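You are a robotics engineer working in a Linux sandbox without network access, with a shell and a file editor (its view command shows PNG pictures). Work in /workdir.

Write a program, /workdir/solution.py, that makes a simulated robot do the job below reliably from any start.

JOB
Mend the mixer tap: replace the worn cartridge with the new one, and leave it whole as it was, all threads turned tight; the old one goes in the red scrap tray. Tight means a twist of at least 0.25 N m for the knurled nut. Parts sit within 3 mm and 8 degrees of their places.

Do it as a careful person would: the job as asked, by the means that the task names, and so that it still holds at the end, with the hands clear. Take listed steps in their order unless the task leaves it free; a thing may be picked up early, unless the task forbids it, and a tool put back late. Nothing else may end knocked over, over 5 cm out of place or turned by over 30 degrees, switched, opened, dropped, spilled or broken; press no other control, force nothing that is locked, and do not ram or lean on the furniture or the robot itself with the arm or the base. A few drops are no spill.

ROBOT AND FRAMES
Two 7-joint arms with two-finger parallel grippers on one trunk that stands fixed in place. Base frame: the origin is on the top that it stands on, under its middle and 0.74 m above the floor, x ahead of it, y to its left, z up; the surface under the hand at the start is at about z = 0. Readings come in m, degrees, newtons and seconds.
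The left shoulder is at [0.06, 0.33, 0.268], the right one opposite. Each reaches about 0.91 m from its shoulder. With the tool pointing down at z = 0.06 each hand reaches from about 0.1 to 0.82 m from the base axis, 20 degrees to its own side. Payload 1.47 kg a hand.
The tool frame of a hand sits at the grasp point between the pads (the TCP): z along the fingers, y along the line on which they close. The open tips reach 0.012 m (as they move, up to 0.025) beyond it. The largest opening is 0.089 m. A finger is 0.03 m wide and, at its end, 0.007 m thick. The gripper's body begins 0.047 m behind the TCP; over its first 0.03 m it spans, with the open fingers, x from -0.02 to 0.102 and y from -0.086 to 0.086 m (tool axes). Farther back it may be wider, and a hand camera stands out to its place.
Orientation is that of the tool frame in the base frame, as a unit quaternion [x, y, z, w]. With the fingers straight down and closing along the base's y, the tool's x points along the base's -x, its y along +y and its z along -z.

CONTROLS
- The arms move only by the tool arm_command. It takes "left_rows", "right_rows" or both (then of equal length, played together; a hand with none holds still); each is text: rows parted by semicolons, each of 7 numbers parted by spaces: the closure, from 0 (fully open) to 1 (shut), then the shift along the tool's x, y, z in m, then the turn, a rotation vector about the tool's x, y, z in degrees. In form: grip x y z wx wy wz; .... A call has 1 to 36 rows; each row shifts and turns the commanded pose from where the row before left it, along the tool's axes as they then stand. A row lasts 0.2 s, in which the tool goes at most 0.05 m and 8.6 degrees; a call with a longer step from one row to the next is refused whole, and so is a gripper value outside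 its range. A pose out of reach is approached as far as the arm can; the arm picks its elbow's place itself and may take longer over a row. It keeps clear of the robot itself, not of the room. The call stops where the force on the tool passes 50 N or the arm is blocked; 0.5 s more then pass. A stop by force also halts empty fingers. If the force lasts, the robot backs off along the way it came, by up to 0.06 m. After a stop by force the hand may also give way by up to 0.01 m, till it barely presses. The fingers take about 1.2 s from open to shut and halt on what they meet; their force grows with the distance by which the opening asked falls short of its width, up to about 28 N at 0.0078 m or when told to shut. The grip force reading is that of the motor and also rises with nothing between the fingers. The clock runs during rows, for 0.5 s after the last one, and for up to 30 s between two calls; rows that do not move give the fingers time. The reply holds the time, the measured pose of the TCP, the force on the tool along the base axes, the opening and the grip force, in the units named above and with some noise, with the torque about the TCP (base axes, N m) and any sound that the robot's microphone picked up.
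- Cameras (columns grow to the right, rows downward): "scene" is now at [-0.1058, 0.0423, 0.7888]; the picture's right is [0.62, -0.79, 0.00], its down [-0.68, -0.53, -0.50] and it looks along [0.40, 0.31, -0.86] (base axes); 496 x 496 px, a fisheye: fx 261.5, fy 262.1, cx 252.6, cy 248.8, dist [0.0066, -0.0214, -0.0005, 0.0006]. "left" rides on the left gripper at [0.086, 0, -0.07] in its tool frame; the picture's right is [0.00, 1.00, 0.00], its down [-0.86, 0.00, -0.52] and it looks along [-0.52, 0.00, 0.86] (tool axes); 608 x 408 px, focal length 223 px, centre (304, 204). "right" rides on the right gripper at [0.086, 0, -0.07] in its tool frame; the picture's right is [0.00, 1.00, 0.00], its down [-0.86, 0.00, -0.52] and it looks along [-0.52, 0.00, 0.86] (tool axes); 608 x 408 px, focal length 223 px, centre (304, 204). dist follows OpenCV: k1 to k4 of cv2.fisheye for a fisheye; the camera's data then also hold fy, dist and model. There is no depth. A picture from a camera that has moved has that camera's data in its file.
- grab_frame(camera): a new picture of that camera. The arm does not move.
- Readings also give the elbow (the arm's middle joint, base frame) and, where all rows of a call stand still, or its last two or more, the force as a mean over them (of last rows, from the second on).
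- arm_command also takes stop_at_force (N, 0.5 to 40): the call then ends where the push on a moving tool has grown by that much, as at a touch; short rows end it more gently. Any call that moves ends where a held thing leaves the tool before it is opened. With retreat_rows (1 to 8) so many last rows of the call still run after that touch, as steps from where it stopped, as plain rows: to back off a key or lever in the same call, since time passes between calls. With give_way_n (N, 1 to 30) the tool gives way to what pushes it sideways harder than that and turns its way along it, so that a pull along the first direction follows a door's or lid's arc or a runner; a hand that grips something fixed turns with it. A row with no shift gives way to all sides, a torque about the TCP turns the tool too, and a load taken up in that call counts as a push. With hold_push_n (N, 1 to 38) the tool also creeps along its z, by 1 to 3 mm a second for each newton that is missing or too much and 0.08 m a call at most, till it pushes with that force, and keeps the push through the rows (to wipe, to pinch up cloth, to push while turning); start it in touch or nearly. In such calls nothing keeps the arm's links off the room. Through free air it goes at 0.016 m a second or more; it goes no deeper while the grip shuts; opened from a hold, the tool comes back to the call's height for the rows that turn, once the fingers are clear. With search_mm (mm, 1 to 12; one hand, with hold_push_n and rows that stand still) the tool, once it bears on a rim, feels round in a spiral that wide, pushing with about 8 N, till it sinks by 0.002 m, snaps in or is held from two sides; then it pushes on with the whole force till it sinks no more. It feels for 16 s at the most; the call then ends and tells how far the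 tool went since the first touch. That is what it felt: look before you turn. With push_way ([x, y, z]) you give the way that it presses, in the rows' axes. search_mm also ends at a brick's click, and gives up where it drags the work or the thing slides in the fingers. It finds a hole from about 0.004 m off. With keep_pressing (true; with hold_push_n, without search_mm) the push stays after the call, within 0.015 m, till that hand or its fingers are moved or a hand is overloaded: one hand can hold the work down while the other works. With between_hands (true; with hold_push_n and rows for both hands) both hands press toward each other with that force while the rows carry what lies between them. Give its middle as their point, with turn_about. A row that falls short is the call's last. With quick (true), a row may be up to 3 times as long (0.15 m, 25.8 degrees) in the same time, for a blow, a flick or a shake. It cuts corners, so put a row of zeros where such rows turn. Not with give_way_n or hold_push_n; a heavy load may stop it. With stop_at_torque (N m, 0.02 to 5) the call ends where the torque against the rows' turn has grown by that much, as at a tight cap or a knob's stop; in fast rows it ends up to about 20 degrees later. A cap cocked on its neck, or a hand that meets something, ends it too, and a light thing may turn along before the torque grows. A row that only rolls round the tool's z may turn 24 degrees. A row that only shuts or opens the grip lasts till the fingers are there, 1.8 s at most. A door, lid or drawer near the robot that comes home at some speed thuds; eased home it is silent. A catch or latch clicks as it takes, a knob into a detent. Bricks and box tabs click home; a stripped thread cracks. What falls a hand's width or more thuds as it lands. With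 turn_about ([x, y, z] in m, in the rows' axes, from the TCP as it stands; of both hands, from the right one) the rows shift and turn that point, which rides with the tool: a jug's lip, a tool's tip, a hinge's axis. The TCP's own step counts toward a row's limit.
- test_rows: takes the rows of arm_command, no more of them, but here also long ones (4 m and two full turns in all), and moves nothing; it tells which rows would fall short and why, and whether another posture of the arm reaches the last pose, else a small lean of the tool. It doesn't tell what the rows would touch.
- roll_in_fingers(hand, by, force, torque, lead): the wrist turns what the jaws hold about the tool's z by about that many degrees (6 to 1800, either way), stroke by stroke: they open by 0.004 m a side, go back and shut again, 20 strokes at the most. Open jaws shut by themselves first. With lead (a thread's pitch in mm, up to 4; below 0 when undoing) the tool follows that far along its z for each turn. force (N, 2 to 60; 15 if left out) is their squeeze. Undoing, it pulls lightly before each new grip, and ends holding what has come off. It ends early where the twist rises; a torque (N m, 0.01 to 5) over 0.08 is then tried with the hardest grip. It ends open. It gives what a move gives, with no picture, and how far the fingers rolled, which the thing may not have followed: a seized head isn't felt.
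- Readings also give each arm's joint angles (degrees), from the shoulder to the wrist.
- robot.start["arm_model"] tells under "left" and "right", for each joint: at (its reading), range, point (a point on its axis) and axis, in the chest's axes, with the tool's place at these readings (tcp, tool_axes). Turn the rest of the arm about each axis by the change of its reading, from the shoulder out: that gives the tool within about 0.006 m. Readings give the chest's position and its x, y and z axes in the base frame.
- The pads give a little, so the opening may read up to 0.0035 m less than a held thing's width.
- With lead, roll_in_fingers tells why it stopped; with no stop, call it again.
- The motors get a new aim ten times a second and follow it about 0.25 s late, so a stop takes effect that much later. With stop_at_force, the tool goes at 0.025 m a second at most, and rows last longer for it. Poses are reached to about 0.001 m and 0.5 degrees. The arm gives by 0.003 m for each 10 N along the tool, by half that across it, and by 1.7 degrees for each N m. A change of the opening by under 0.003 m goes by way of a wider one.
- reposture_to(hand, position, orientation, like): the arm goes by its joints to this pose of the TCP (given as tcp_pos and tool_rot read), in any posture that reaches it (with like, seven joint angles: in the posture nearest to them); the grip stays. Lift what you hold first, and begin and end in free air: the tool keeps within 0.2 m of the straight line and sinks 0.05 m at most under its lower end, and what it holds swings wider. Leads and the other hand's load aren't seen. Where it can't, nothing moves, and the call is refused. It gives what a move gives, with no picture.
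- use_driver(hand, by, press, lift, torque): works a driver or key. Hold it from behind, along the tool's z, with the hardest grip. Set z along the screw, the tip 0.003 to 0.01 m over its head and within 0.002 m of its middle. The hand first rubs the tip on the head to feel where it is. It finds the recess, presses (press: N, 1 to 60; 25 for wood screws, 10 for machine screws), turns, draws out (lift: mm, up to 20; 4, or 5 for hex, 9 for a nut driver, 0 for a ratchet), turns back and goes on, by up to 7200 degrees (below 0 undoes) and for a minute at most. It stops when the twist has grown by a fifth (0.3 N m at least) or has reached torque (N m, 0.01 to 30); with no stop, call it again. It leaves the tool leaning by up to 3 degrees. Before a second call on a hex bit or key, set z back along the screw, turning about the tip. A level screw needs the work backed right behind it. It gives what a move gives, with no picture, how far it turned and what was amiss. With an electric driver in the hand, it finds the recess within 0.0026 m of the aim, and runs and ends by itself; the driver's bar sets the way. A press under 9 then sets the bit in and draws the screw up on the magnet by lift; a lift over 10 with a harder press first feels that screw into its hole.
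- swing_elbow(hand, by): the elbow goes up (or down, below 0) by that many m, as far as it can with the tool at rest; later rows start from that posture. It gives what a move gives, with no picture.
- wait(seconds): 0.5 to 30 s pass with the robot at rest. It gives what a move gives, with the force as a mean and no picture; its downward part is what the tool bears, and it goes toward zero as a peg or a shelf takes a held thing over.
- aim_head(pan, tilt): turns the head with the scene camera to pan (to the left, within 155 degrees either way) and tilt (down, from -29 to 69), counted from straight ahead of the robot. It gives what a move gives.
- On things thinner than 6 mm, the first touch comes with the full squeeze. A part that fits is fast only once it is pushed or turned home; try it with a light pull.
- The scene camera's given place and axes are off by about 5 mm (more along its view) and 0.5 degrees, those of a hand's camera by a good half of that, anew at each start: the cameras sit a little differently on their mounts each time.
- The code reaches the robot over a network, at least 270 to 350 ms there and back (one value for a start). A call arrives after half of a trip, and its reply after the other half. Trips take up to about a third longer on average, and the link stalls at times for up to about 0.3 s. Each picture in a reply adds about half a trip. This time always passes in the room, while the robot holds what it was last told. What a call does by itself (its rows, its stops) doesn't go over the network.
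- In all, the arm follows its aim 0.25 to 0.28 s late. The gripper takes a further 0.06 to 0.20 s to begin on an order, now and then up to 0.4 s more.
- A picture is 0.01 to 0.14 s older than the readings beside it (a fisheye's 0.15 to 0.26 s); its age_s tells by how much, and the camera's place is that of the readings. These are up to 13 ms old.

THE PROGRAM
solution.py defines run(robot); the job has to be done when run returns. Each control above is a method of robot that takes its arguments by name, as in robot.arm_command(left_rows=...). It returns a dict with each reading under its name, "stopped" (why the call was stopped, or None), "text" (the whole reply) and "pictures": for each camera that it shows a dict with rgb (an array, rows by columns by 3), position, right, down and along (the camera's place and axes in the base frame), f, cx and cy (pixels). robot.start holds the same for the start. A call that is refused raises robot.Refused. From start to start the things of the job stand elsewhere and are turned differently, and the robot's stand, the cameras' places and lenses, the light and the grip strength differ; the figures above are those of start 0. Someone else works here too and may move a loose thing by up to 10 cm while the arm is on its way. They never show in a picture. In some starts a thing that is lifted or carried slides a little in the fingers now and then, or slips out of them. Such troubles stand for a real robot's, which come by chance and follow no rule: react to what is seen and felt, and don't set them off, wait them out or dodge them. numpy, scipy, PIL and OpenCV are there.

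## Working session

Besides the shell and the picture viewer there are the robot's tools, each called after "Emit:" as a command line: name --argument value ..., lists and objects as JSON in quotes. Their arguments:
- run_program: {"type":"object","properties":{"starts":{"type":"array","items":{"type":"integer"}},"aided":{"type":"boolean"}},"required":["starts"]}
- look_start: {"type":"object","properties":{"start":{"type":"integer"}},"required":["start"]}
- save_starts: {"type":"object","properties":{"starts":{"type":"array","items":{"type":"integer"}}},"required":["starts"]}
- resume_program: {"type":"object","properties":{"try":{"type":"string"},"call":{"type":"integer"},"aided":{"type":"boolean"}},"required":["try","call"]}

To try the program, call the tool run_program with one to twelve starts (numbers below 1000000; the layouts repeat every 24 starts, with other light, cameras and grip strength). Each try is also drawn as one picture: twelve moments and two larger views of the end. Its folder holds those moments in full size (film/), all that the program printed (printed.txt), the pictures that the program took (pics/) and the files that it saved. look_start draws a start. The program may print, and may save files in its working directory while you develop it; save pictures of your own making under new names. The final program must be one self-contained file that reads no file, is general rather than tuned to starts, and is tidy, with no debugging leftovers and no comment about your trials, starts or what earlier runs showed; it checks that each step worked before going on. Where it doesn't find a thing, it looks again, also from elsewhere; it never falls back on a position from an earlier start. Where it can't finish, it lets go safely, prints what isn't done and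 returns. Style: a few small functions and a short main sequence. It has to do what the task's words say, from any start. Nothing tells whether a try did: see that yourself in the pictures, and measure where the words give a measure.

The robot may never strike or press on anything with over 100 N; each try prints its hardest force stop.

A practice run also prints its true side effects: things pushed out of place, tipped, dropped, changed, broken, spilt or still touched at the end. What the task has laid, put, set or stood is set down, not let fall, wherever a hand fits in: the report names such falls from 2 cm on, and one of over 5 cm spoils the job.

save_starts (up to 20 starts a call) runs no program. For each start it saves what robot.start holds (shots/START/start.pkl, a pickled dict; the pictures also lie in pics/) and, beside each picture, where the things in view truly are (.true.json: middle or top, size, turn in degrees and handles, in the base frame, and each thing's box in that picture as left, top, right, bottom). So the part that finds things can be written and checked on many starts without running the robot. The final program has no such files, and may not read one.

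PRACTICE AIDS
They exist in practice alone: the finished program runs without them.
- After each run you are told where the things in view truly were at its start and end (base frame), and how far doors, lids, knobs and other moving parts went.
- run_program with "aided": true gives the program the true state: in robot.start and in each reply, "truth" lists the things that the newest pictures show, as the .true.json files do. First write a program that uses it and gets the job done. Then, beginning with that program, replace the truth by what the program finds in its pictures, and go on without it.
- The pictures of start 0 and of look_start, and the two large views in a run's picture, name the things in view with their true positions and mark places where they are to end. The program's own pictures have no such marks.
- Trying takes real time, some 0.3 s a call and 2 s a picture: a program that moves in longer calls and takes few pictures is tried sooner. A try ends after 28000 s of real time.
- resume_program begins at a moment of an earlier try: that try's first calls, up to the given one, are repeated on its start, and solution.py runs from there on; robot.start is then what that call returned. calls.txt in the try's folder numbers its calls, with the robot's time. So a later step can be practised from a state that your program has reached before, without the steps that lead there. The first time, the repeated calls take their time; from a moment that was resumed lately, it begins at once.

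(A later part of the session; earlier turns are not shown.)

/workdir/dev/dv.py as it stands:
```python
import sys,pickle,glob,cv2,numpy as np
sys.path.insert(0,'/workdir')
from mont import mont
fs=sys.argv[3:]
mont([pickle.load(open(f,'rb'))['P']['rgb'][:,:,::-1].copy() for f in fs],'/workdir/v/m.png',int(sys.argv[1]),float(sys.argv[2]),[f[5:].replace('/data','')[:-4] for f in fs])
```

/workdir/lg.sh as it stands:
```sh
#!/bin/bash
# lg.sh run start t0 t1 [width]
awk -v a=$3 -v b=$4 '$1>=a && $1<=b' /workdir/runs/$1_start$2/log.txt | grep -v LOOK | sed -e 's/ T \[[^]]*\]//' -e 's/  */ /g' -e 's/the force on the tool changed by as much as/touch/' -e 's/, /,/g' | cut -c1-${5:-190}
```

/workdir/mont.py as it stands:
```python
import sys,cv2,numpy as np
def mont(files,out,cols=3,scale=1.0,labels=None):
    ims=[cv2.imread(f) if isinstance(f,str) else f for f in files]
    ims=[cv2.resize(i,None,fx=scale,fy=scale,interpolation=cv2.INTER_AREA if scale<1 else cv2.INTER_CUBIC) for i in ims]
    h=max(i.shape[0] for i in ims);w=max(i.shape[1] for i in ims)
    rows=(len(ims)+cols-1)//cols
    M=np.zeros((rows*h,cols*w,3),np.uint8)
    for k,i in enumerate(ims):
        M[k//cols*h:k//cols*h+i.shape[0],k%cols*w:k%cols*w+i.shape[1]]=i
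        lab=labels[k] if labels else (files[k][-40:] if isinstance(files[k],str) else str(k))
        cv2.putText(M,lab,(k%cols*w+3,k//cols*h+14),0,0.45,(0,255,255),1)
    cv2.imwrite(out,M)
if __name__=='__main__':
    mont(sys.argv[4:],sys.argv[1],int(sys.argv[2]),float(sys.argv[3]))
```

Emit:
run_program --starts '[3,6,5,10,21,17,20,14,7,23]' --aided true

```text
start 3: the program ran to its end; ended at 569 s after 251 calls; force stops 0; side effects: none; picture: runs/030_start3/film.png
truly, at the start (base frame, m): new cartridge middle [0.615, 0.196, 0.035], turned 40.0 degrees; tap handle middle [0.548, 0.065, 0.15], turned 180.0 degrees; trim dome middle [0.58, 0.065, 0.117], turned 180.0 degrees; scrap top [0.02, 0.195, 0.004], turned 176.0 degrees; leaflet middle [0.693, -0.179, 0.133], turned -162.0 degrees
truly, at the end (base frame, m): new cartridge middle [0.615, 0.196, 0.035], turned 40.0 degrees; tap handle middle [0.287, -0.003, 0.017], turned 124.0 degrees; knurled nut middle [0.58, 0.065, 0.113], turned 180.0 degrees; trim dome middle [0.581, 0.078, 0.131], turned 127.0 degrees; scrap top [0.02, 0.195, 0.004], turned 176.0 degrees
['tap err [-0.4 -0.6] 0.0', 'han 124+353 f2', 'tri 506+51 f1 LOST [-0.   -0.01  0.13] 39'] cpu 94 t 568

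start 6: the program ran to its end; ended at 1107 s after 508 calls; force stops 0; side effects: mt nut on the floor; mt lever on the floor; mt new was dropped, not set down; mt lever was dropped, not set down; picture: runs/030_start6/film.png
truly, at the start (base frame, m): new cartridge middle [0.335, -0.205, 0.035], turned -132.0 degrees; tap handle middle [0.165, -0.148, 0.15], turned 90.0 degrees; trim dome middle [0.165, -0.18, 0.117], turned 90.0 degrees; scrap top [0.295, 0.38, 0.004], turned 86.0 degrees
truly, at the end (base frame, m): new cartridge middle [0.249, 0.104, 0.035], turned 37.0 degrees; knurled nut middle [1.41, -0.373, -0.732], turned 81.0 degrees; trim dome middle [0.28, -0.352, 0.014], turned -58.0 degrees; worn cartridge middle [0.165, -0.18, 0.115], turned 90.0 degrees; scrap top [0.295, 0.38, 0.004], turned 86.0 degrees
['tap err [-0.4  0.1] -0.0', 'han 122+121 f1 LOST [-0.01 -0.23 -0.73] 174', 'tri 280+187 f1', 'knu 566+54 f1 LOST [-0.19 -1.25 -0.73] 180', 'new 654+161 f1', 'tri 854+159 f0', 'new 1050+48 f0'] cpu 158 t 1106

start 5: the program ran to its end; ended at 1499 s after 687 calls; force stops 1, the hardest at 65 N; side effects: mt nut on the floor; picture: runs/030_start5/film.png
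truly, at the start (base frame, m): new cartridge middle [0.199, 0.001, 0.035], turned -94.0 degrees; tap handle middle [0.274, -0.224, 0.15], turned -45.0 degrees; trim dome middle [0.251, -0.202, 0.117], turned -45.0 degrees; scrap top [0.555, -0.69, 0.004], turned -49.0 degrees; leaflet middle [0.508, -0.122, 0.133], turned -47.0 degrees
truly, at the end (base frame, m): new cartridge middle [0.395, -0.454, 0.035], turned -65.0 degrees; tap handle middle [0.156, -0.281, 0.012], turned -73.0 degrees; trim dome middle [0.276, -0.309, 0.014], turned -37.0 degrees; worn cartridge middle [0.251, -0.201, 0.115], turned -44.0 degrees; scrap top [0.555, -0.69, 0.004], turned -49.0 degrees
['tap err [-0.3  0.5] 0.1', '214 REFUSED', '214 REFUSED', '214 REFUSED', '214 REFUSED', '214 REFUSED', '214 REFUSED', '214 REFUSED', '214 REFUSED', '214 REFUSED', '214 REFUSED', '214 REFUSED', '214 REFUSED', 'han 157+201 f6 LOST [-0.01 -0.11  0.01] 174', 'tri 395+390 f6 LOST [ 0.07 -0.05  0.02] 130', 'knu 888+64 f1 LOST [ 0.1  -1.33 -0.72] 90', 'new 992+54 f0', 'new 1085+407 f5'] cpu 159 t 1499

start 10: the program ran to its end; ended at 1387 s after 659 calls; force stops 0; side effects: mt lever was dropped, not set down; mt new was dropped, not set down; picture: runs/030_start10/film.png
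truly, at the start (base frame, m): new cartridge middle [0.118, -0.082, 0.035], turned 143.0 degrees; tap handle middle [0.115, 0.102, 0.15], turned 90.0 degrees; trim dome middle [0.115, 0.07, 0.117], turned 90.0 degrees
truly, at the end (base frame, m): new cartridge middle [0.209, -0.088, 0.035], turned 94.0 degrees; tap handle middle [0.25, 0.307, 0.017], turned 172.0 degrees; knurled nut middle [0.257, 0.032, 0.008], turned 125.0 degrees; trim dome middle [0.244, 0.157, 0.014], turned 107.0 degrees; worn cartridge middle [0.115, 0.07, 0.115], turned 90.0 degrees
['tap err [-0.7 -0.7] 0.0', 'han 105+154 f1', 'tri 289+50 f0', 'knu 456+50 f0', 'new 543+238 f4', 'tri 819+155 f0', 'han 1014+59 f0', 'knu 1116+177 f0', 'new 1332+44 f0'] cpu 145 t 1386

start 21: the program ran to its end; ended at 1477 s after 736 calls; force stops 1, the hardest at 50 N; side effects: mt lever was dropped, not set down; mt new was dropped, not set down; picture: runs/030_start21/film.png
truly, at the start (base frame, m): new cartridge middle [0.154, -0.03, 0.035], turned -133.0 degrees; tap handle middle [0.235, -0.152, 0.15], turned -90.0 degrees; trim dome middle [0.235, -0.12, 0.117], turned -90.0 degrees; leaflet middle [0.589, -0.235, 0.133], turned -106.0 degrees
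truly, at the end (base frame, m): 
['tap err [0.  0.2] 0.0', '145 REFUSED', '145 REFUSED', '145 REFUSED', '192 REFUSED', '192 REFUSED', '192 REFUSED', '238 REFUSED', '238 REFUSED', '238 REFUSED', '284 REFUSED', '284 REFUSED', '284 REFUSED', '329 REFUSED', '329 REFUSED', '329 REFUSED', '375 REFUSED', '375 REFUSED', '375 REFUSED', 'han 97+278 f6 LOST [ 0.13 -0.08  0.01] 90', 'tri 402+121 f1', 'knu 619+223 f6 LOST [-0.04 -0.09  0.01] 180', 'new 928+166 f0', 'tri 1132+156 f0', 'new 1324+143 f0'] cpu 107 t 1476

start 17: the program ran to its end; ended at 1791 s after 875 calls; force stops 0; side effects: mt lever was dropped, not set down; mt new was dropped, not set down; picture: runs/030_start17/film.png
truly, at the start (base frame, m): new cartridge middle [0.317, 0.132, 0.035], turned 178.0 degrees; tap handle middle [0.165, 0.152, 0.15], turned 90.0 degrees; trim dome middle [0.165, 0.12, 0.117], turned 90.0 degrees; scrap top [0.295, 0.68, 0.004], turned 86.0 degrees; red scrap tray middle [0.295, 0.68, 0.015], turned 86.0 degrees
truly, at the end (base frame, m): new cartridge middle [0.297, 0.194, 0.035], turned -125.0 degrees; tap handle middle [0.244, -0.104, 0.017], turned 115.0 degrees; knurled nut middle [0.267, 0.013, 0.008], turned -33.0 degrees; trim dome middle [0.298, 0.307, 0.014], turned -17.0 degrees; worn cartridge middle [0.165, 0.12, 0.115], turned 90.0 degrees
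['tap err [0.  0.8] -0.1', 'han 95+100 f1', 'tri 226+283 f2', 'knu 602+206 f1', 'new 851+48 f0', 'tri 938+312 f2', 'han 1290+51 f0', 'knu 1437+200 f1', 'new 1675+107 f0'] cpu 127 t 1791

start 20: the program ran to its end; ended at 1610 s after 759 calls; force stops 0; side effects: mt lever was dropped, not set down; mt new was dropped, not set down; picture: runs/030_start20/film.png
truly, at the start (base frame, m): new cartridge middle [0.311, 0.219, 0.035], turned 67.0 degrees; tap handle middle [0.185, -0.002, 0.15], turned -90.0 degrees; trim dome middle [0.185, 0.03, 0.117], turned -90.0 degrees; leaflet middle [0.533, 0.043, 0.133], turned -109.0 degrees
truly, at the end (base frame, m): new cartridge middle [0.269, 0.17, 0.035], turned -23.0 degrees; tap handle middle [0.389, 0.424, 0.017], turned 16.0 degrees; knurled nut middle [0.315, -0.117, 0.008], turned -37.0 degrees; trim dome middle [0.31, 0.272, 0.014], turned 67.0 degrees; worn cartridge middle [0.185, 0.03, 0.115], turned -89.0 degrees; scrap top [0.055, -0.53, 0.004], turned -94.0 degrees
['tap err [ 1.1 -0.3] -0.2', 'han 203+176 f0', 'tri 408+183 f2', 'knu 756+111 f0', 'new 914+104 f0', 'tri 1058+152 f0', 'han 1251+164 f0', 'knu 1461+50 f0', 'new 1553+48 f0'] cpu 167 t 1609

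start 14: the program ran to its end; ended at 922 s after 430 calls; force stops 0; side effects: mt nut on the floor; mt dome on the floor; picture: runs/030_start14/film.png
truly, at the start (base frame, m): new cartridge middle [0.184, -0.313, 0.035], turned -112.0 degrees; tap handle middle [0.115, -0.098, 0.15], turned 90.0 degrees; trim dome middle [0.115, -0.13, 0.117], turned 90.0 degrees
truly, at the end (base frame, m): new cartridge middle [0.184, -0.313, 0.035], turned -112.0 degrees; tap handle middle [0.231, 0.014, 0.017], turned -121.0 degrees; trim dome middle [0.54, -0.893, -0.726], turned -61.0 degrees; worn cartridge middle [0.115, -0.13, 0.115], turned 90.0 degrees; scrap top [0.245, 0.432, 0.004], turned 85.0 degrees
['tap err [-0.5 -0.3] -0.3', 'han 114+326 f1', 'tri 516+230 f3 LOST [-0.76 -0.43 -0.73] 180', 'knu 853+60 f1 LOST [ 0.   -0.    0.11] 0'] cpu 105 t 922

start 7: the program ran to its end; ended at 2071 s after 899 calls; force stops 0; side effects: mt dome on the floor; mt new was dropped, not set down; mt lever was dropped, not set down; picture: runs/030_start7/film.png
truly, at the start (base frame, m): new cartridge middle [0.703, 0.023, 0.035], turned -96.0 degrees; tap handle middle [0.548, 0.065, 0.15], turned 180.0 degrees; trim dome middle [0.58, 0.065, 0.117], turned 180.0 degrees; scrap top [0.02, 0.195, 0.004], turned 176.0 degrees; leaflet middle [0.564, -0.177, 0.133], turned 163.0 degrees
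truly, at the end (base frame, m): new cartridge middle [0.645, 0.199, 0.035], turned -88.0 degrees; tap handle middle [0.27, 0.139, 0.017], turned -156.0 degrees; knurled nut middle [0.471, 0.194, 0.008], turned -174.0 degrees; worn cartridge middle [0.58, 0.065, 0.115], turned -179.0 degrees; scrap top [0.02, 0.195, 0.004], turned 176.0 degrees
['tap err [ 0.5 -0.5] -0.1', 'han 115+64 f0', 'tri 211+65 f1 LOST [ 1.44 -2.58 -0.71] 90', 'knu 391+355 f2', 'new 836+128 f0', 'han 1007+825 f4', 'knu 1874+48 f0', 'new 1960+102 f0'] cpu 306 t 2070

start 23: the program ran to its end; ended at 1846 s after 867 calls; force stops 0; side effects: mt new was dropped, not set down; mt lever was dropped, not set down; picture: runs/030_start23/film.png
truly, at the start (base frame, m): new cartridge middle [0.148, -0.227, 0.035], turned 86.0 degrees; tap handle middle [0.235, -0.152, 0.15], turned -90.0 degrees; trim dome middle [0.235, -0.12, 0.117], turned -90.0 degrees; scrap top [0.105, -0.68, 0.004], turned -94.0 degrees; leaflet middle [0.57, -0.179, 0.133], turned -80.0 degrees
truly, at the end (base frame, m): new cartridge middle [0.377, -0.159, 0.035], turned -46.0 degrees; tap handle middle [0.268, 0.066, 0.017], turned -116.0 degrees; knurled nut middle [0.362, -0.274, 0.008], turned 22.0 degrees; trim dome middle [0.328, -0.41, 0.014], turned -166.0 degrees; worn cartridge middle [0.235, -0.12, 0.115], turned -91.0 degrees; scrap top [0.105, -0.68, 0.004], turned -94.0 degrees
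['tap err [ 0.1 -0.5] 0.1', 'han 138+113 f0', 'tri 282+50 f0', 'knu 431+445 f4', 'new 963+194 f0', 'tri 1195+86 f0', 'han 1328+238 f0', 'knu 1614+54 f0', 'new 1740+97 f0'] cpu 185 t 1846
```

```bash
cd /workdir && sed -i 's/grep -v LOOK/grep -vE "LOOK|FIT other|MOVED"/' lg.sh; for s in 3 5 21 14 7 23 17 20 10 6; do echo "== $s"; grep -E "PRINT" runs/030_start$s/log.txt | sed -e 's/PRINT //' -e 's/aside //' -e 's/the //g' -e 's/ cartridge//g' -e 's/knurled //g' -e 's/trim //g' -e 's/  */ /g'| cut -c1-70 | tr '\n' '|'; echo; done; ./lg.sh 030 5 157 215 170 | grep -v FIT | cut -c1-230
```

```text
== 3
 175.9 handle: handle slipped from fingers| 218.5 handle: fingers met something beside handle| 557.9 dome: dome is nowhere to be seen|
== 5
 181.2 handle: handle is not where it was| 214.3 handle: right hand cannot get down there| 249.9 handle: handle is not where it was| 286.1 handle: handle is not where it was| 322.4 handle: handle is not where it was| 358.9 handle: handle is not where it was| 452.5 dome: dome is not where it was| 533.0 dome: dome is not where it was| 574.0 dome: fingers met something beside dome| 613.3 dome: right hand did not get through: stopped in row 2 (right h| 718.8 dome: right hand cannot get down there| 785.5 dome: dome is not where it was| 952.9 nut: nut is nowhere to be seen|1125.2 new: right hand did not get through: out of reach|1164.8 new: fingers did not get new|1198.5 new: new is not where it was|1252.4 new: new is not where it was|1380.8 new: fingers did not get new|
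== 21
 145.9 handle: right hand cannot get down there| 192.7 handle: right hand cannot get down there| 238.5 handle: right hand cannot get down there| 284.3 handle: right hand cannot get down there| 329.9 handle: right hand cannot get down there| 375.9 handle: right hand cannot get down there| 436.2 dome: dome slipped from fingers| 639.4 nut: nut is not where it was| 681.5 nut: fingers did not get nut| 725.3 nut: fingers did not get nut| 762.9 nut: fingers met something beside nut| 807.4 nut: fingers did not get nut| 842.9 nut: fingers met something beside nut|
== 14
 271.7 handle: handle slipped from fingers| 462.4 fetch dome: dome slipped from fingers| 556.8 dome: dome slipped from fingers| 676.9 dome: dome slipped from fingers| 747.6 dome: dome is nowhere to be seen| 913.4 nut: nut is nowhere to be seen|
== 7
 276.0 dome: dome is nowhere to be seen| 445.4 nut: nut slipped from fingers| 493.5 nut: fingers did not get nut|1208.3 handle: handle slipped from fingers|1512.0 handle: handle slipped from fingers|1690.5 handle: handle slipped from fingers|1768.3 handle: handle is not where it was|
== 23
 528.0 nut: nut slipped from fingers| 649.6 nut: nut slipped from fingers| 802.2 nut: nut slipped from fingers| 820.4 nut: nut is not where it was|
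== 17
 141.1 handle: handle slipped from fingers| 271.9 dome: dome slipped from fingers| 358.7 dome: dome slipped from fingers| 631.8 nut: fingers did not get nut| 958.4 dome: dome is not where it was|1093.6 dome: dome slipped from fingers|1589.6 nut: nut slipped from fingers|
== 20
 444.4 dome: dome slipped from fingers| 481.7 dome: fingers did not get dome|
== 10
 153.0 handle: fingers did not get handle| 576.8 new: fingers did not get new| 609.8 new: fingers did not get new| 643.5 new: fingers did not get new| 677.3 new: fingers did not get new|
== 6
 243.6 handle: handle is nowhere to be seen| 418.2 dome: dome is not where it was| 620.5 nut: nut is nowhere to be seen| 704.2 new: new is not where it was|
 157.0 spill r [0.2713,-0.2866,0.2372] h -12.5 lean 0.2 F [-0.09,0.09,0.12] w 0.0887 J [ 12 -55 0 157 0 78 24] 
 157.0 SPILT handle [ 0.2715 -0.2861 0.2375]
 159.3 reposture_to r [0.2737,-0.2803,0.2303] h 13.3 lean 0.1 F [-0.9,0.1,-0.6] w 0.0887 J [ 12 -54 0 157 0 76 0] 
 159.3 SEARCH handle score 0.31 shape 3 at [ 0.1498 -0.2481 0. ] err [0.1 1.3] yaw 179.4 tilt 174
 165.3 reposture_to r [0.2196,-0.1777,0.2299] h -45.0 lean 0.1 F [1.0,0.6,-0.7] w 0.0887 J [ 41 -54 2 157 1 76 86] 
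 165.3 SEARCH handle score 0.32 shape 3 at [ 0.1491 -0.2491 0. ] err [-0.6 0.4] yaw 178.8 tilt 174
 165.3 PICK handle right
 169.1 fingers r [0.2197,-0.1779,0.2298] h -44.9 lean 0.1 F [0.2,-0.02,-0.16] w 0.0707 J [ 41 -54 1 157 1 76 86] 
 171.7 reposture_to r [0.1678,-0.2327,0.2303] h 29.0 lean 4.1 F [-0.2,-0.2,0.1] w 0.0707 J [ 43 -70 0 162 0 92 14] 
 179.1 move r [0.1694,-0.2296,0.0915] h 28.6 lean 19.5 F [0.5,-0.1,0.4] w 0.0707 J [ 42 -38 0 172 0 66 14] stopped in row 6 (right hand): touch 
 181.2 move r [0.1797,-0.2293,0.0827] h 29.0 lean 25.7 F [-16.8,4.7,38.7] w 0.0707 J [ 40 -26 -4 167 0 64 8] 
 181.2 PRINT aside handle: the handle is not where it was
 185.6 fingers r [0.18,-0.2296,0.0823] h 29.2 lean 25.4 F [-17.55,2.75,38.58] w 0.0869 J [ 40 -26 -3 167 0 64 8] 
 187.3 release r [0.1814,-0.2315,0.0974] h 28.1 lean 31.4 F [-20.7,-7.3,-9.6] w 0.0869 J [ 39 -22 -5 161 1 71 6] heard: pop 
 189.6 move r [0.193,-0.2263,0.239] h 28.0 lean 0.9 F [0.6,0.3,0.3] w 0.0869 J [ 39 -67 0 160 0 87 10] 
 190.8 fingers r [0.193,-0.2264,0.2387] h 28.0 lean 1.0 F [0.1,0.07,0.18] w 0.0869 J [ 39 -67 0 160 0 87 10] 
 193.4 reposture_to r [0.22,-0.1783,0.2297] h -45.0 lean 0.3 F [0.3,0.2,-0.2] w 0.0869 J [ 41 -54 1 157 1 76 86] 
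 193.4 SEARCH handle score 0.30 shape 3 at [ 0.1489 -0.2491 0. ] err [-0.8 0.4] yaw 179.4 tilt 174
 193.4 PICK handle right
 197.1 fingers r [0.22,-0.1784,0.2298] h -44.9 lean 0.2 F [0.18,-0.03,-0.23] w 0.0709 J [ 41 -54 1 157 1 76 86] 
 199.8 reposture_to r [0.1667,-0.2326,0.2297] h 29.7 lean 3.8 F [-0.1,0.8,-1.1] w 0.0709 J [ 43 -70 0 162 0 92 13] 
 207.3 move r [0.1718,-0.2296,0.0889] h 29.3 lean 20.5 F [0.0,0.1,0.1] w 0.0709 J [ 42 -36 0 171 0 65 14] stopped in row 7 (right hand): touch 
 209.4 move r [0.1793,-0.2288,0.0818] h 29.6 lean 25.4 F [-20.5,5.6,38.9] w 0.0709 J [ 40 -26 -3 167 0 64 8] heard: snap 
 214.3 move r [0.1892,-0.2331,0.2209] h 28.2 lean 6.7 F [0.2,0.1,0.2] w 0.0709 J [ 38 -63 -2 161 0 87 8] heard: pop 
 214.3 REFUSED reposture_to it found no way there; nothing moved {'hand': 'right','position': [0.09191410223755853,-0.22300960628956662,0.23],'orientation': [0.9798727683
 214.3 REFUSED reposture_to it found no way there; nothing moved {'hand': 'right','position': [0.09191410223755853,-0.22300960628956662,0.23],'orientation': [0.9798727683
 214.3 REFUSED reposture_to it found no way there; nothing moved {'hand': 'right','position': [0.09191410223755853,-0.22300960628956662,0.23],'orientation': [0.9798727683
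 214.3 REFUSED reposture_to it found no way there; nothing moved {'hand': 'right','position': [0.09191410223755853,-0.22300960628956662,0.23],'orientation': [-0.170068098
 214.3 REFUSED reposture_to it found no way there; nothing moved {'hand': 'right','position': [0.09191410223755853,-0.22300960628956662,0.23],'orientation': [-0.170068098
 214.3 REFUSED reposture_to it found no way there; nothing moved {'hand': 'right','position': [0.09191410223755853,-0.22300960628956662,0.23],'orientation': [-0.170068098
 214.3 REFUSED reposture_to it found no way there; nothing moved {'hand': 'right','position': [0.1127447832871341,-0.24668050073758957,0.23],'orientation': [0.98260634873
 214.3 REFUSED reposture_to it found no way there; nothing moved {'hand': 'right','position': [0.1127447832871341,-0.24668050073758957,0.23],'orientation': [0.98260634873
 214.3 REFUSED reposture_to it found no way there; nothing moved {'hand': 'right','position': [0.1127447832871341,-0.24668050073758957,0.23],'orientation': [0.98260634873
 214.3 REFUSED reposture_to it found no way there; nothing moved {'hand': 'right','position': [0.051981294165068456,-0.2633177598181175,0.23],'orientation': [-0.130781649
 214.3 REFUSED reposture_to it found no way there; nothing moved {'hand': 'right','position': [0.051981294165068456,-0.2633177598181175,0.23],'orientation': [-0.130781649
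 214.3 REFUSED reposture_to it found no way there; nothing moved {'hand': 'right','position': [0.051981294165068456,-0.2633177598181175,0.23],'orientation': [-0.130781649
 214.3 PRINT aside handle: the right hand cannot get down there
```

```bash
cd /workdir && for s in 3 21 14 7 23 17 20; do grep -E "HELD|slipped|PICK| lean " runs/030_start$s/log.txt | awk -v s=$s '/PICK/{h="";w=""} /HELD/{h=$0; sub(/.*centre/,"centre",h)} / lean /{pp=p; p=$0} /slipped/{match(pp,/lean [0-9.]+/); a=substr(pp,RSTART,RLENGTH); match(p,/lean [0-9.]+/); b=substr(p,RSTART,RLENGTH); match(pp,/ w [0-9.]+/); w=substr(pp,RSTART,RLENGTH); split(p,x," "); print s,$1,$5,x[2],x[6],a,b,w,h}' | sed 's/  */ /g' | cut -c1-170; done; for s in 1 4 8 10 12 14 17 2 11; do awk '/reposture_to/ && /w 0.0[2-5]/{n++; if ($0 ~ /, 0.3[45][0-9]*\] h/) h++} END{printf "%d/%d ",h,n}' runs/029_start$s/log.txt; done
```

```text
3 175.9 the reposture_to 0.35] lean 12.6 lean 0.2 w 0.0357 centre [-28.6 -0.4 18.2] yaw err -0.1 tilt 0 tilt (0, 0)
21 436.2 dome: reposture_to 0.2313] lean 0.3 lean 0.0 w 0.0534 centre [ 1. 0.3 17. ] yaw err 125.0 tilt 179 tilt (60, 0)
14 271.7 the move 0.2097] lean 0.2 lean 0.7 w 0.0359 centre [32.3 -0.5 7.7] yaw err -1.0 tilt 0 tilt (0, 0)
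14 462.4 dome: move 0.182] lean 0.2 lean 0.1 w 0.0537 
14 556.8 dome: move 0.2298] lean 0.2 lean 0.2 w 0.0496 centre [-1.2 0. 11.4] yaw err 62.0 tilt 0 tilt (0, 0)
14 676.9 dome: reposture_to 0.2342] lean 0.4 lean 1.0 w 0.054 centre [ 3. 0.5 15.1] yaw err 124.0 tilt 179 tilt (-30, 0)
7 445.4 nut: reposture_to 0.3502] lean 7.4 lean 7.4 w 0.037 centre [ 3.4 0.1 23. ] yaw err -167.1 tilt 179 tilt (60, 0)
7 1208.3 the move 0.1318] lean 0.0 lean 38.2 w 0.0354 centre [-3.1 31.5 29.7] yaw err -172.1 tilt 176 tilt (60, 0)
7 1512.0 the move 0.0726] lean 0.4 lean 0.4 w 0.0255 
7 1690.5 the reposture_to 0.2301] lean 0.3 lean 0.2 w 0.0246 centre [-33. 4.3 30. ] yaw err -0.2 tilt 90 tilt (0, np.float64(-55.0))
23 528.0 nut: move 0.1788] lean 0.2 lean 19.1 w 0.0473 centre [ 3.9 -0.1 22.7] yaw err 88.0 tilt 180 tilt (60, 0)
23 649.6 nut: move 0.065] lean 30.1 lean 30.0 w 0.0493 
23 802.2 nut: move 0.0552] lean 0.2 lean 0.0 w 0.0472 
17 141.1 the move 0.2299] lean 0.3 lean 0.1 w 0.0256 centre [32.9 0.3 8.1] yaw err 0.6 tilt 0 tilt (0, 0)
17 271.9 dome: move 0.2304] lean 30.0 lean 0.2 w 0.0527 centre [ 5.4 -0.2 26.8] yaw err 146.0 tilt 179 tilt (60, 0)
17 358.7 dome: move 0.2108] lean 29.9 lean 4.2 w 0.0532 centre [-1.8 0.4 19.1] yaw err -89.5 tilt 90 tilt (60, 0)
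17 1093.6 dome: move 0.0716] lean 29.9 lean 29.8 w 0.053 
17 1589.6 nut: move 0.223] lean 0.3 lean 0.6 w 0.0476 centre [-0.3 0.5 17.4] yaw err -74.0 tilt 0 tilt (0, 0)
20 444.4 dome: move 0.0577] lean 30.0 lean 30.0 w 0.0504 
0/15 2/17 1/19 0/17 1/15 5/22 1/13 3/16 4/19 
```

```bash
cd /workdir && python3 dev/slips.py 030 | cut -c5-; grep -hE "stopped.*(50|passed|overload|blocked)" runs/030_start5/log.txt runs/030_start21/log.txt | cut -c1-260
```

```text
start14 271.7 handle move from [ 0.17 -0.13  0.05] at [ 0.17 -0.13  0.21] -> [ 0.2  -0.17  0.01] 174
start14 462.4 trim dome move from [ 0.   -0.    0.13] at [0.   0.   0.18] -> [ 0.   -0.    0.12] 0
start14 556.8 trim dome move from [-0.02 -0.14  0.23] at [-0.02 -0.14  0.23] -> [ 0.44 -0.07  0.01] 180
start14 676.9 trim dome reposture_to from [ 0.41 -0.12  0.23] at [ 0.   -0.16  0.23] -> [-0.76 -0.43 -0.73] 180
start17 141.1 handle move from [-0.2  -0.08  0.23] at [-0.2  -0.08  0.23] -> [-0.2  -0.09  0.02] 0
start17 271.9 trim dome move from [ 0.14 -0.07  0.06] at [ 0.14 -0.07  0.23] -> [ 0.28 -0.23  0.01] 180
start17 358.7 trim dome move from [ 0.1  -0.12  0.07] at [ 0.1  -0.12  0.21] -> [ 0.08 -0.11  0.01] 180
start17 1093.6 trim dome move from [ 0.33 -0.08  0.04] at [ 0.29 -0.11  0.07] -> [ 0.27 -0.11  0.01] 180
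start17 1589.6 knurled nut move from [ 0.34 -0.07  0.06] at [ 0.34 -0.07  0.22] -> [ 0.35 -0.07  0.01] 0
start20 444.4 trim dome move from [0.1  0.03 0.05] at [0.1  0.05 0.06] -> [0.11 0.03 0.01] 0
start21 436.2 trim dome reposture_to from [-0.02  0.16  0.23] at [-0.18  0.11  0.23] -> [-0.07  0.26  0.01] 0
start23 528.0 knurled nut move from [0.16 0.13 0.23] at [0.16 0.13 0.18] -> [0.05 0.11 0.01] 180
start23 649.6 knurled nut move from [0.12 0.13 0.04] at [0.08 0.13 0.06] -> [0.09 0.13 0.01] 180
start23 802.2 knurled nut move from [0.14 0.13 0.02] at [0.14 0.13 0.06] -> [0.14 0.13 0.01] 0
start3 175.9 handle reposture_to from [-0.11 -0.01  0.35] at [0.28 0.09 0.35] -> [0.06 0.16 0.01] 174
start7 445.4 knurled nut reposture_to from [-0.12 -0.19  0.35] at [-0.12 -0.19  0.35] -> [-0.09 -0.04  0.01] 180
start7 1208.3 handle move from [ 0.28 -0.07  0.23] at [ 0.28 -0.07  0.13] -> [ 0.21 -0.12  0.01] 174
start7 1512.0 handle move from [ 0.28 -0.09  0.04] at [ 0.28 -0.09  0.07] -> [ 0.31 -0.1   0.01] 90
start7 1690.5 handle reposture_to from [ 0.28 -0.09  0.23] at [ 0.3  -0.03  0.23] -> [ 0.24 -0.07  0.02] 0
 613.3    move r [0.2673, -0.2845, 0.0713] h 250.8 lean 3.1 F [-3.1, -4.4, 3.6] T [0.07, -0.22, -0.28] w 0.0891 J [ 11 -35   0 176   1  42 119] stopped in row 2 (right hand): the force on the tool passed its limit at 65
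 613.3 PRINT aside trim dome: the right hand did not get through: stopped in row 2 (right hand): the force on the tool passed its limit at 65 N (the readings are from after the stop); the commanded pose is now the measured one
 972.3    move r [0.3933, -0.078, 0.0741] h 188.8 lean 29.9 F [0.9, -0.2, 0.7] T [0.03, 0.09, 0.03] w 0.0348 J [ 27   0   6 150 -83  12 -74] stopped in row 2 (right hand): the force on the tool passed its limit at 50
```

```bash
cd /workdir && ./lg.sh 030 10 543 645 150 | grep -vE "fingers . .*w 0.08|release|reposture|FIT" | cut -c1-140 | head -32; n() { for n in $(grep -E "LOOK.*(approach|spilt)" runs/030_start$1/log.txt | awk -v a=$2 -v b=$3 '$1>=a && $1<=b {printf "%03d ", $3}'); do ls runs/030_start$1/data/${n}_*; done; }; python3 dev/dv.py 3 0.8 $(n 10 543 610) $(n 21 619 760) $(n 5 1085 1165) 
```

```text
 543.4 spill l [0.1772,0.07,0.2563] h -1.1 lean 0.1 F [0.07,0.18,-0.07] w 0.0887 J [ 67 -38 -1 145 -1 72 65] 
 543.4 SPILT new cartridge [0.1772 0.0699 0.2562]
 546.5 SEARCH new cartridge score 0.20 shape 1 at [0.2475 0.0978 0. ] err [-14.5 -3.2] yaw -89.4 tilt 90
 552.2 SEARCH new cartridge score 0.26 shape 1 at [0.2473 0.0965 0. ] err [-14.7 -4.5] yaw -90.0 tilt 90
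 552.2 PICK new cartridge left
 555.6 fingers l [0.2503,0.0981,0.2295] h -50.8 lean 0.3 F [-0.04,-0.03,0.0] w 0.0586 J [ 49 -34 0 147 0 67 0] 
 565.3 move l [0.2779,0.1019,0.0725] h 14.6 lean 30.0 F [-0.1,-0.6,-0.4] w 0.0586 J [ 43 2 -10 142 26 58 28] 
 568.5 move l [0.2788,0.1071,0.0709] h 16.1 lean 30.2 F [0.3,-1.2,-0.3] w 0.0586 J [ 43 2 -11 143 26 58 28] 
 569.9 move l [0.2791,0.1055,0.0719] h 15.5 lean 30.2 F [-0.5,0.2,0.2] w 0.0586 J [ 43 2 -11 143 26 58 28] 
 572.0 feel l [0.268,0.1037,0.0529] h 15.6 lean 30.2 F [0.1,0.0,1.1] w 0.0586 J [ 43 4 -10 145 28 55 27] stopped in row 6 (left hand): touch
 573.4 move l [0.2691,0.1033,0.0546] h 15.6 lean 29.8 F [0.0,0.2,-0.1] w 0.0586 J [ 43 3 -10 145 28 54 27] 
 574.8 move l [0.2682,0.1037,0.0554] h 15.6 lean 30.2 F [0.1,0.1,-0.1] w 0.0586 J [ 43 4 -10 145 28 55 27] 
 576.8 fingers l [0.2702,0.1035,0.0577] h 15.7 lean 29.8 F [0.52,0.4,2.86] w 0.0 J [ 43 3 -10 145 27 55 28] 
 576.8 PRINT aside new cartridge: the fingers did not get the new cartridge
 578.6 fingers l [0.2703,0.1035,0.058] h 15.7 lean 29.8 F [0.24,0.01,0.52] w 0.016 J [ 43 3 -10 145 27 55 28] 
 582.2 move l [0.2874,0.1089,0.2302] h 15.5 lean 0.1 F [-0.3,-0.1,-1.4] w 0.016 J [ 41 -30 2 144 1 65 58] 
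 586.7 SEARCH new cartridge score 0.29 shape 1 at [0.2469 0.0906 0. ] err [-15.1 -4.4] yaw -89.0 tilt 90
 586.7 PICK new cartridge left
 589.9 fingers l [0.2502,0.0983,0.2299] h -50.6 lean 0.1 F [0.09,-0.04,0.2] w 0.0587 J [ 49 -34 1 147 0 66 0] 
 599.6 move l [0.2472,0.0903,0.0807] h 30.0 lean 0.2 F [-0.5,-0.8,-0.2] w 0.0587 J [ 48 -16 4 161 1 35 80] 
 602.8 move l [0.2461,0.0905,0.0795] h 30.5 lean 0.3 F [-0.5,0.8,0.2] w 0.0587 J [ 48 -16 4 161 2 34 80] 
 605.2 feel l [0.2463,0.0907,0.0485] h 30.5 lean 0.3 F [-0.2,-0.1,1.2] w 0.0587 J [ 47 -9 4 162 2 26 80] stopped in row 8 (left hand): touch
 606.6 move l [0.2469,0.0917,0.0506] h 30.6 lean 0.1 F [-0.7,0.1,-1.0] w 0.0587 J [ 47 -10 4 162 1 27 81] 
 608.0 move l [0.2461,0.0904,0.0507] h 30.5 lean 0.1 F [-0.1,-0.3,-0.7] w 0.0587 J [ 47 -10 5 162 1 27 81] 
 609.8 fingers l [0.2481,0.0872,0.059] h 30.5 lean 0.5 F [-0.38,0.05,4.84] w 0.0 J [ 47 -11 4 162 2 28 81] 
 609.8 PRINT aside new cartridge: the fingers did not get the new cartridge
 611.8 fingers l [0.2489,0.086,0.0599] h 30.5 lean 0.7 F [-0.05,-0.02,1.64] w 0.0159 J [ 47 -11 4 162 2 28 81] 
 614.0 move l [0.246,0.0891,0.2203] h 30.5 lean 0.7 F [0.5,0.0,1.0] w 0.0159 J [ 48 -32 4 147 2 65 81] 
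 618.7 SEARCH new cartridge score 0.27 shape 1 at [0.2468 0.0923 0. ] err [-14.2 -7.7] yaw -90.9 tilt 90
 618.7 PICK new cartridge left
 621.8 fingers l [0.2438,0.0917,0.2298] h -52.2 lean 0.1 F [-0.02,0.13,-0.05] w 0.0588 J [ 52 -33 0 147 0 66 0] 
 632.0 move l [0.2705,0.116,0.0721] h 43.3 lean 30.2 F [-0.1,0.6,0.0] w 0.0588 J [ 49 -7 -20 155 36 47 43] 
```

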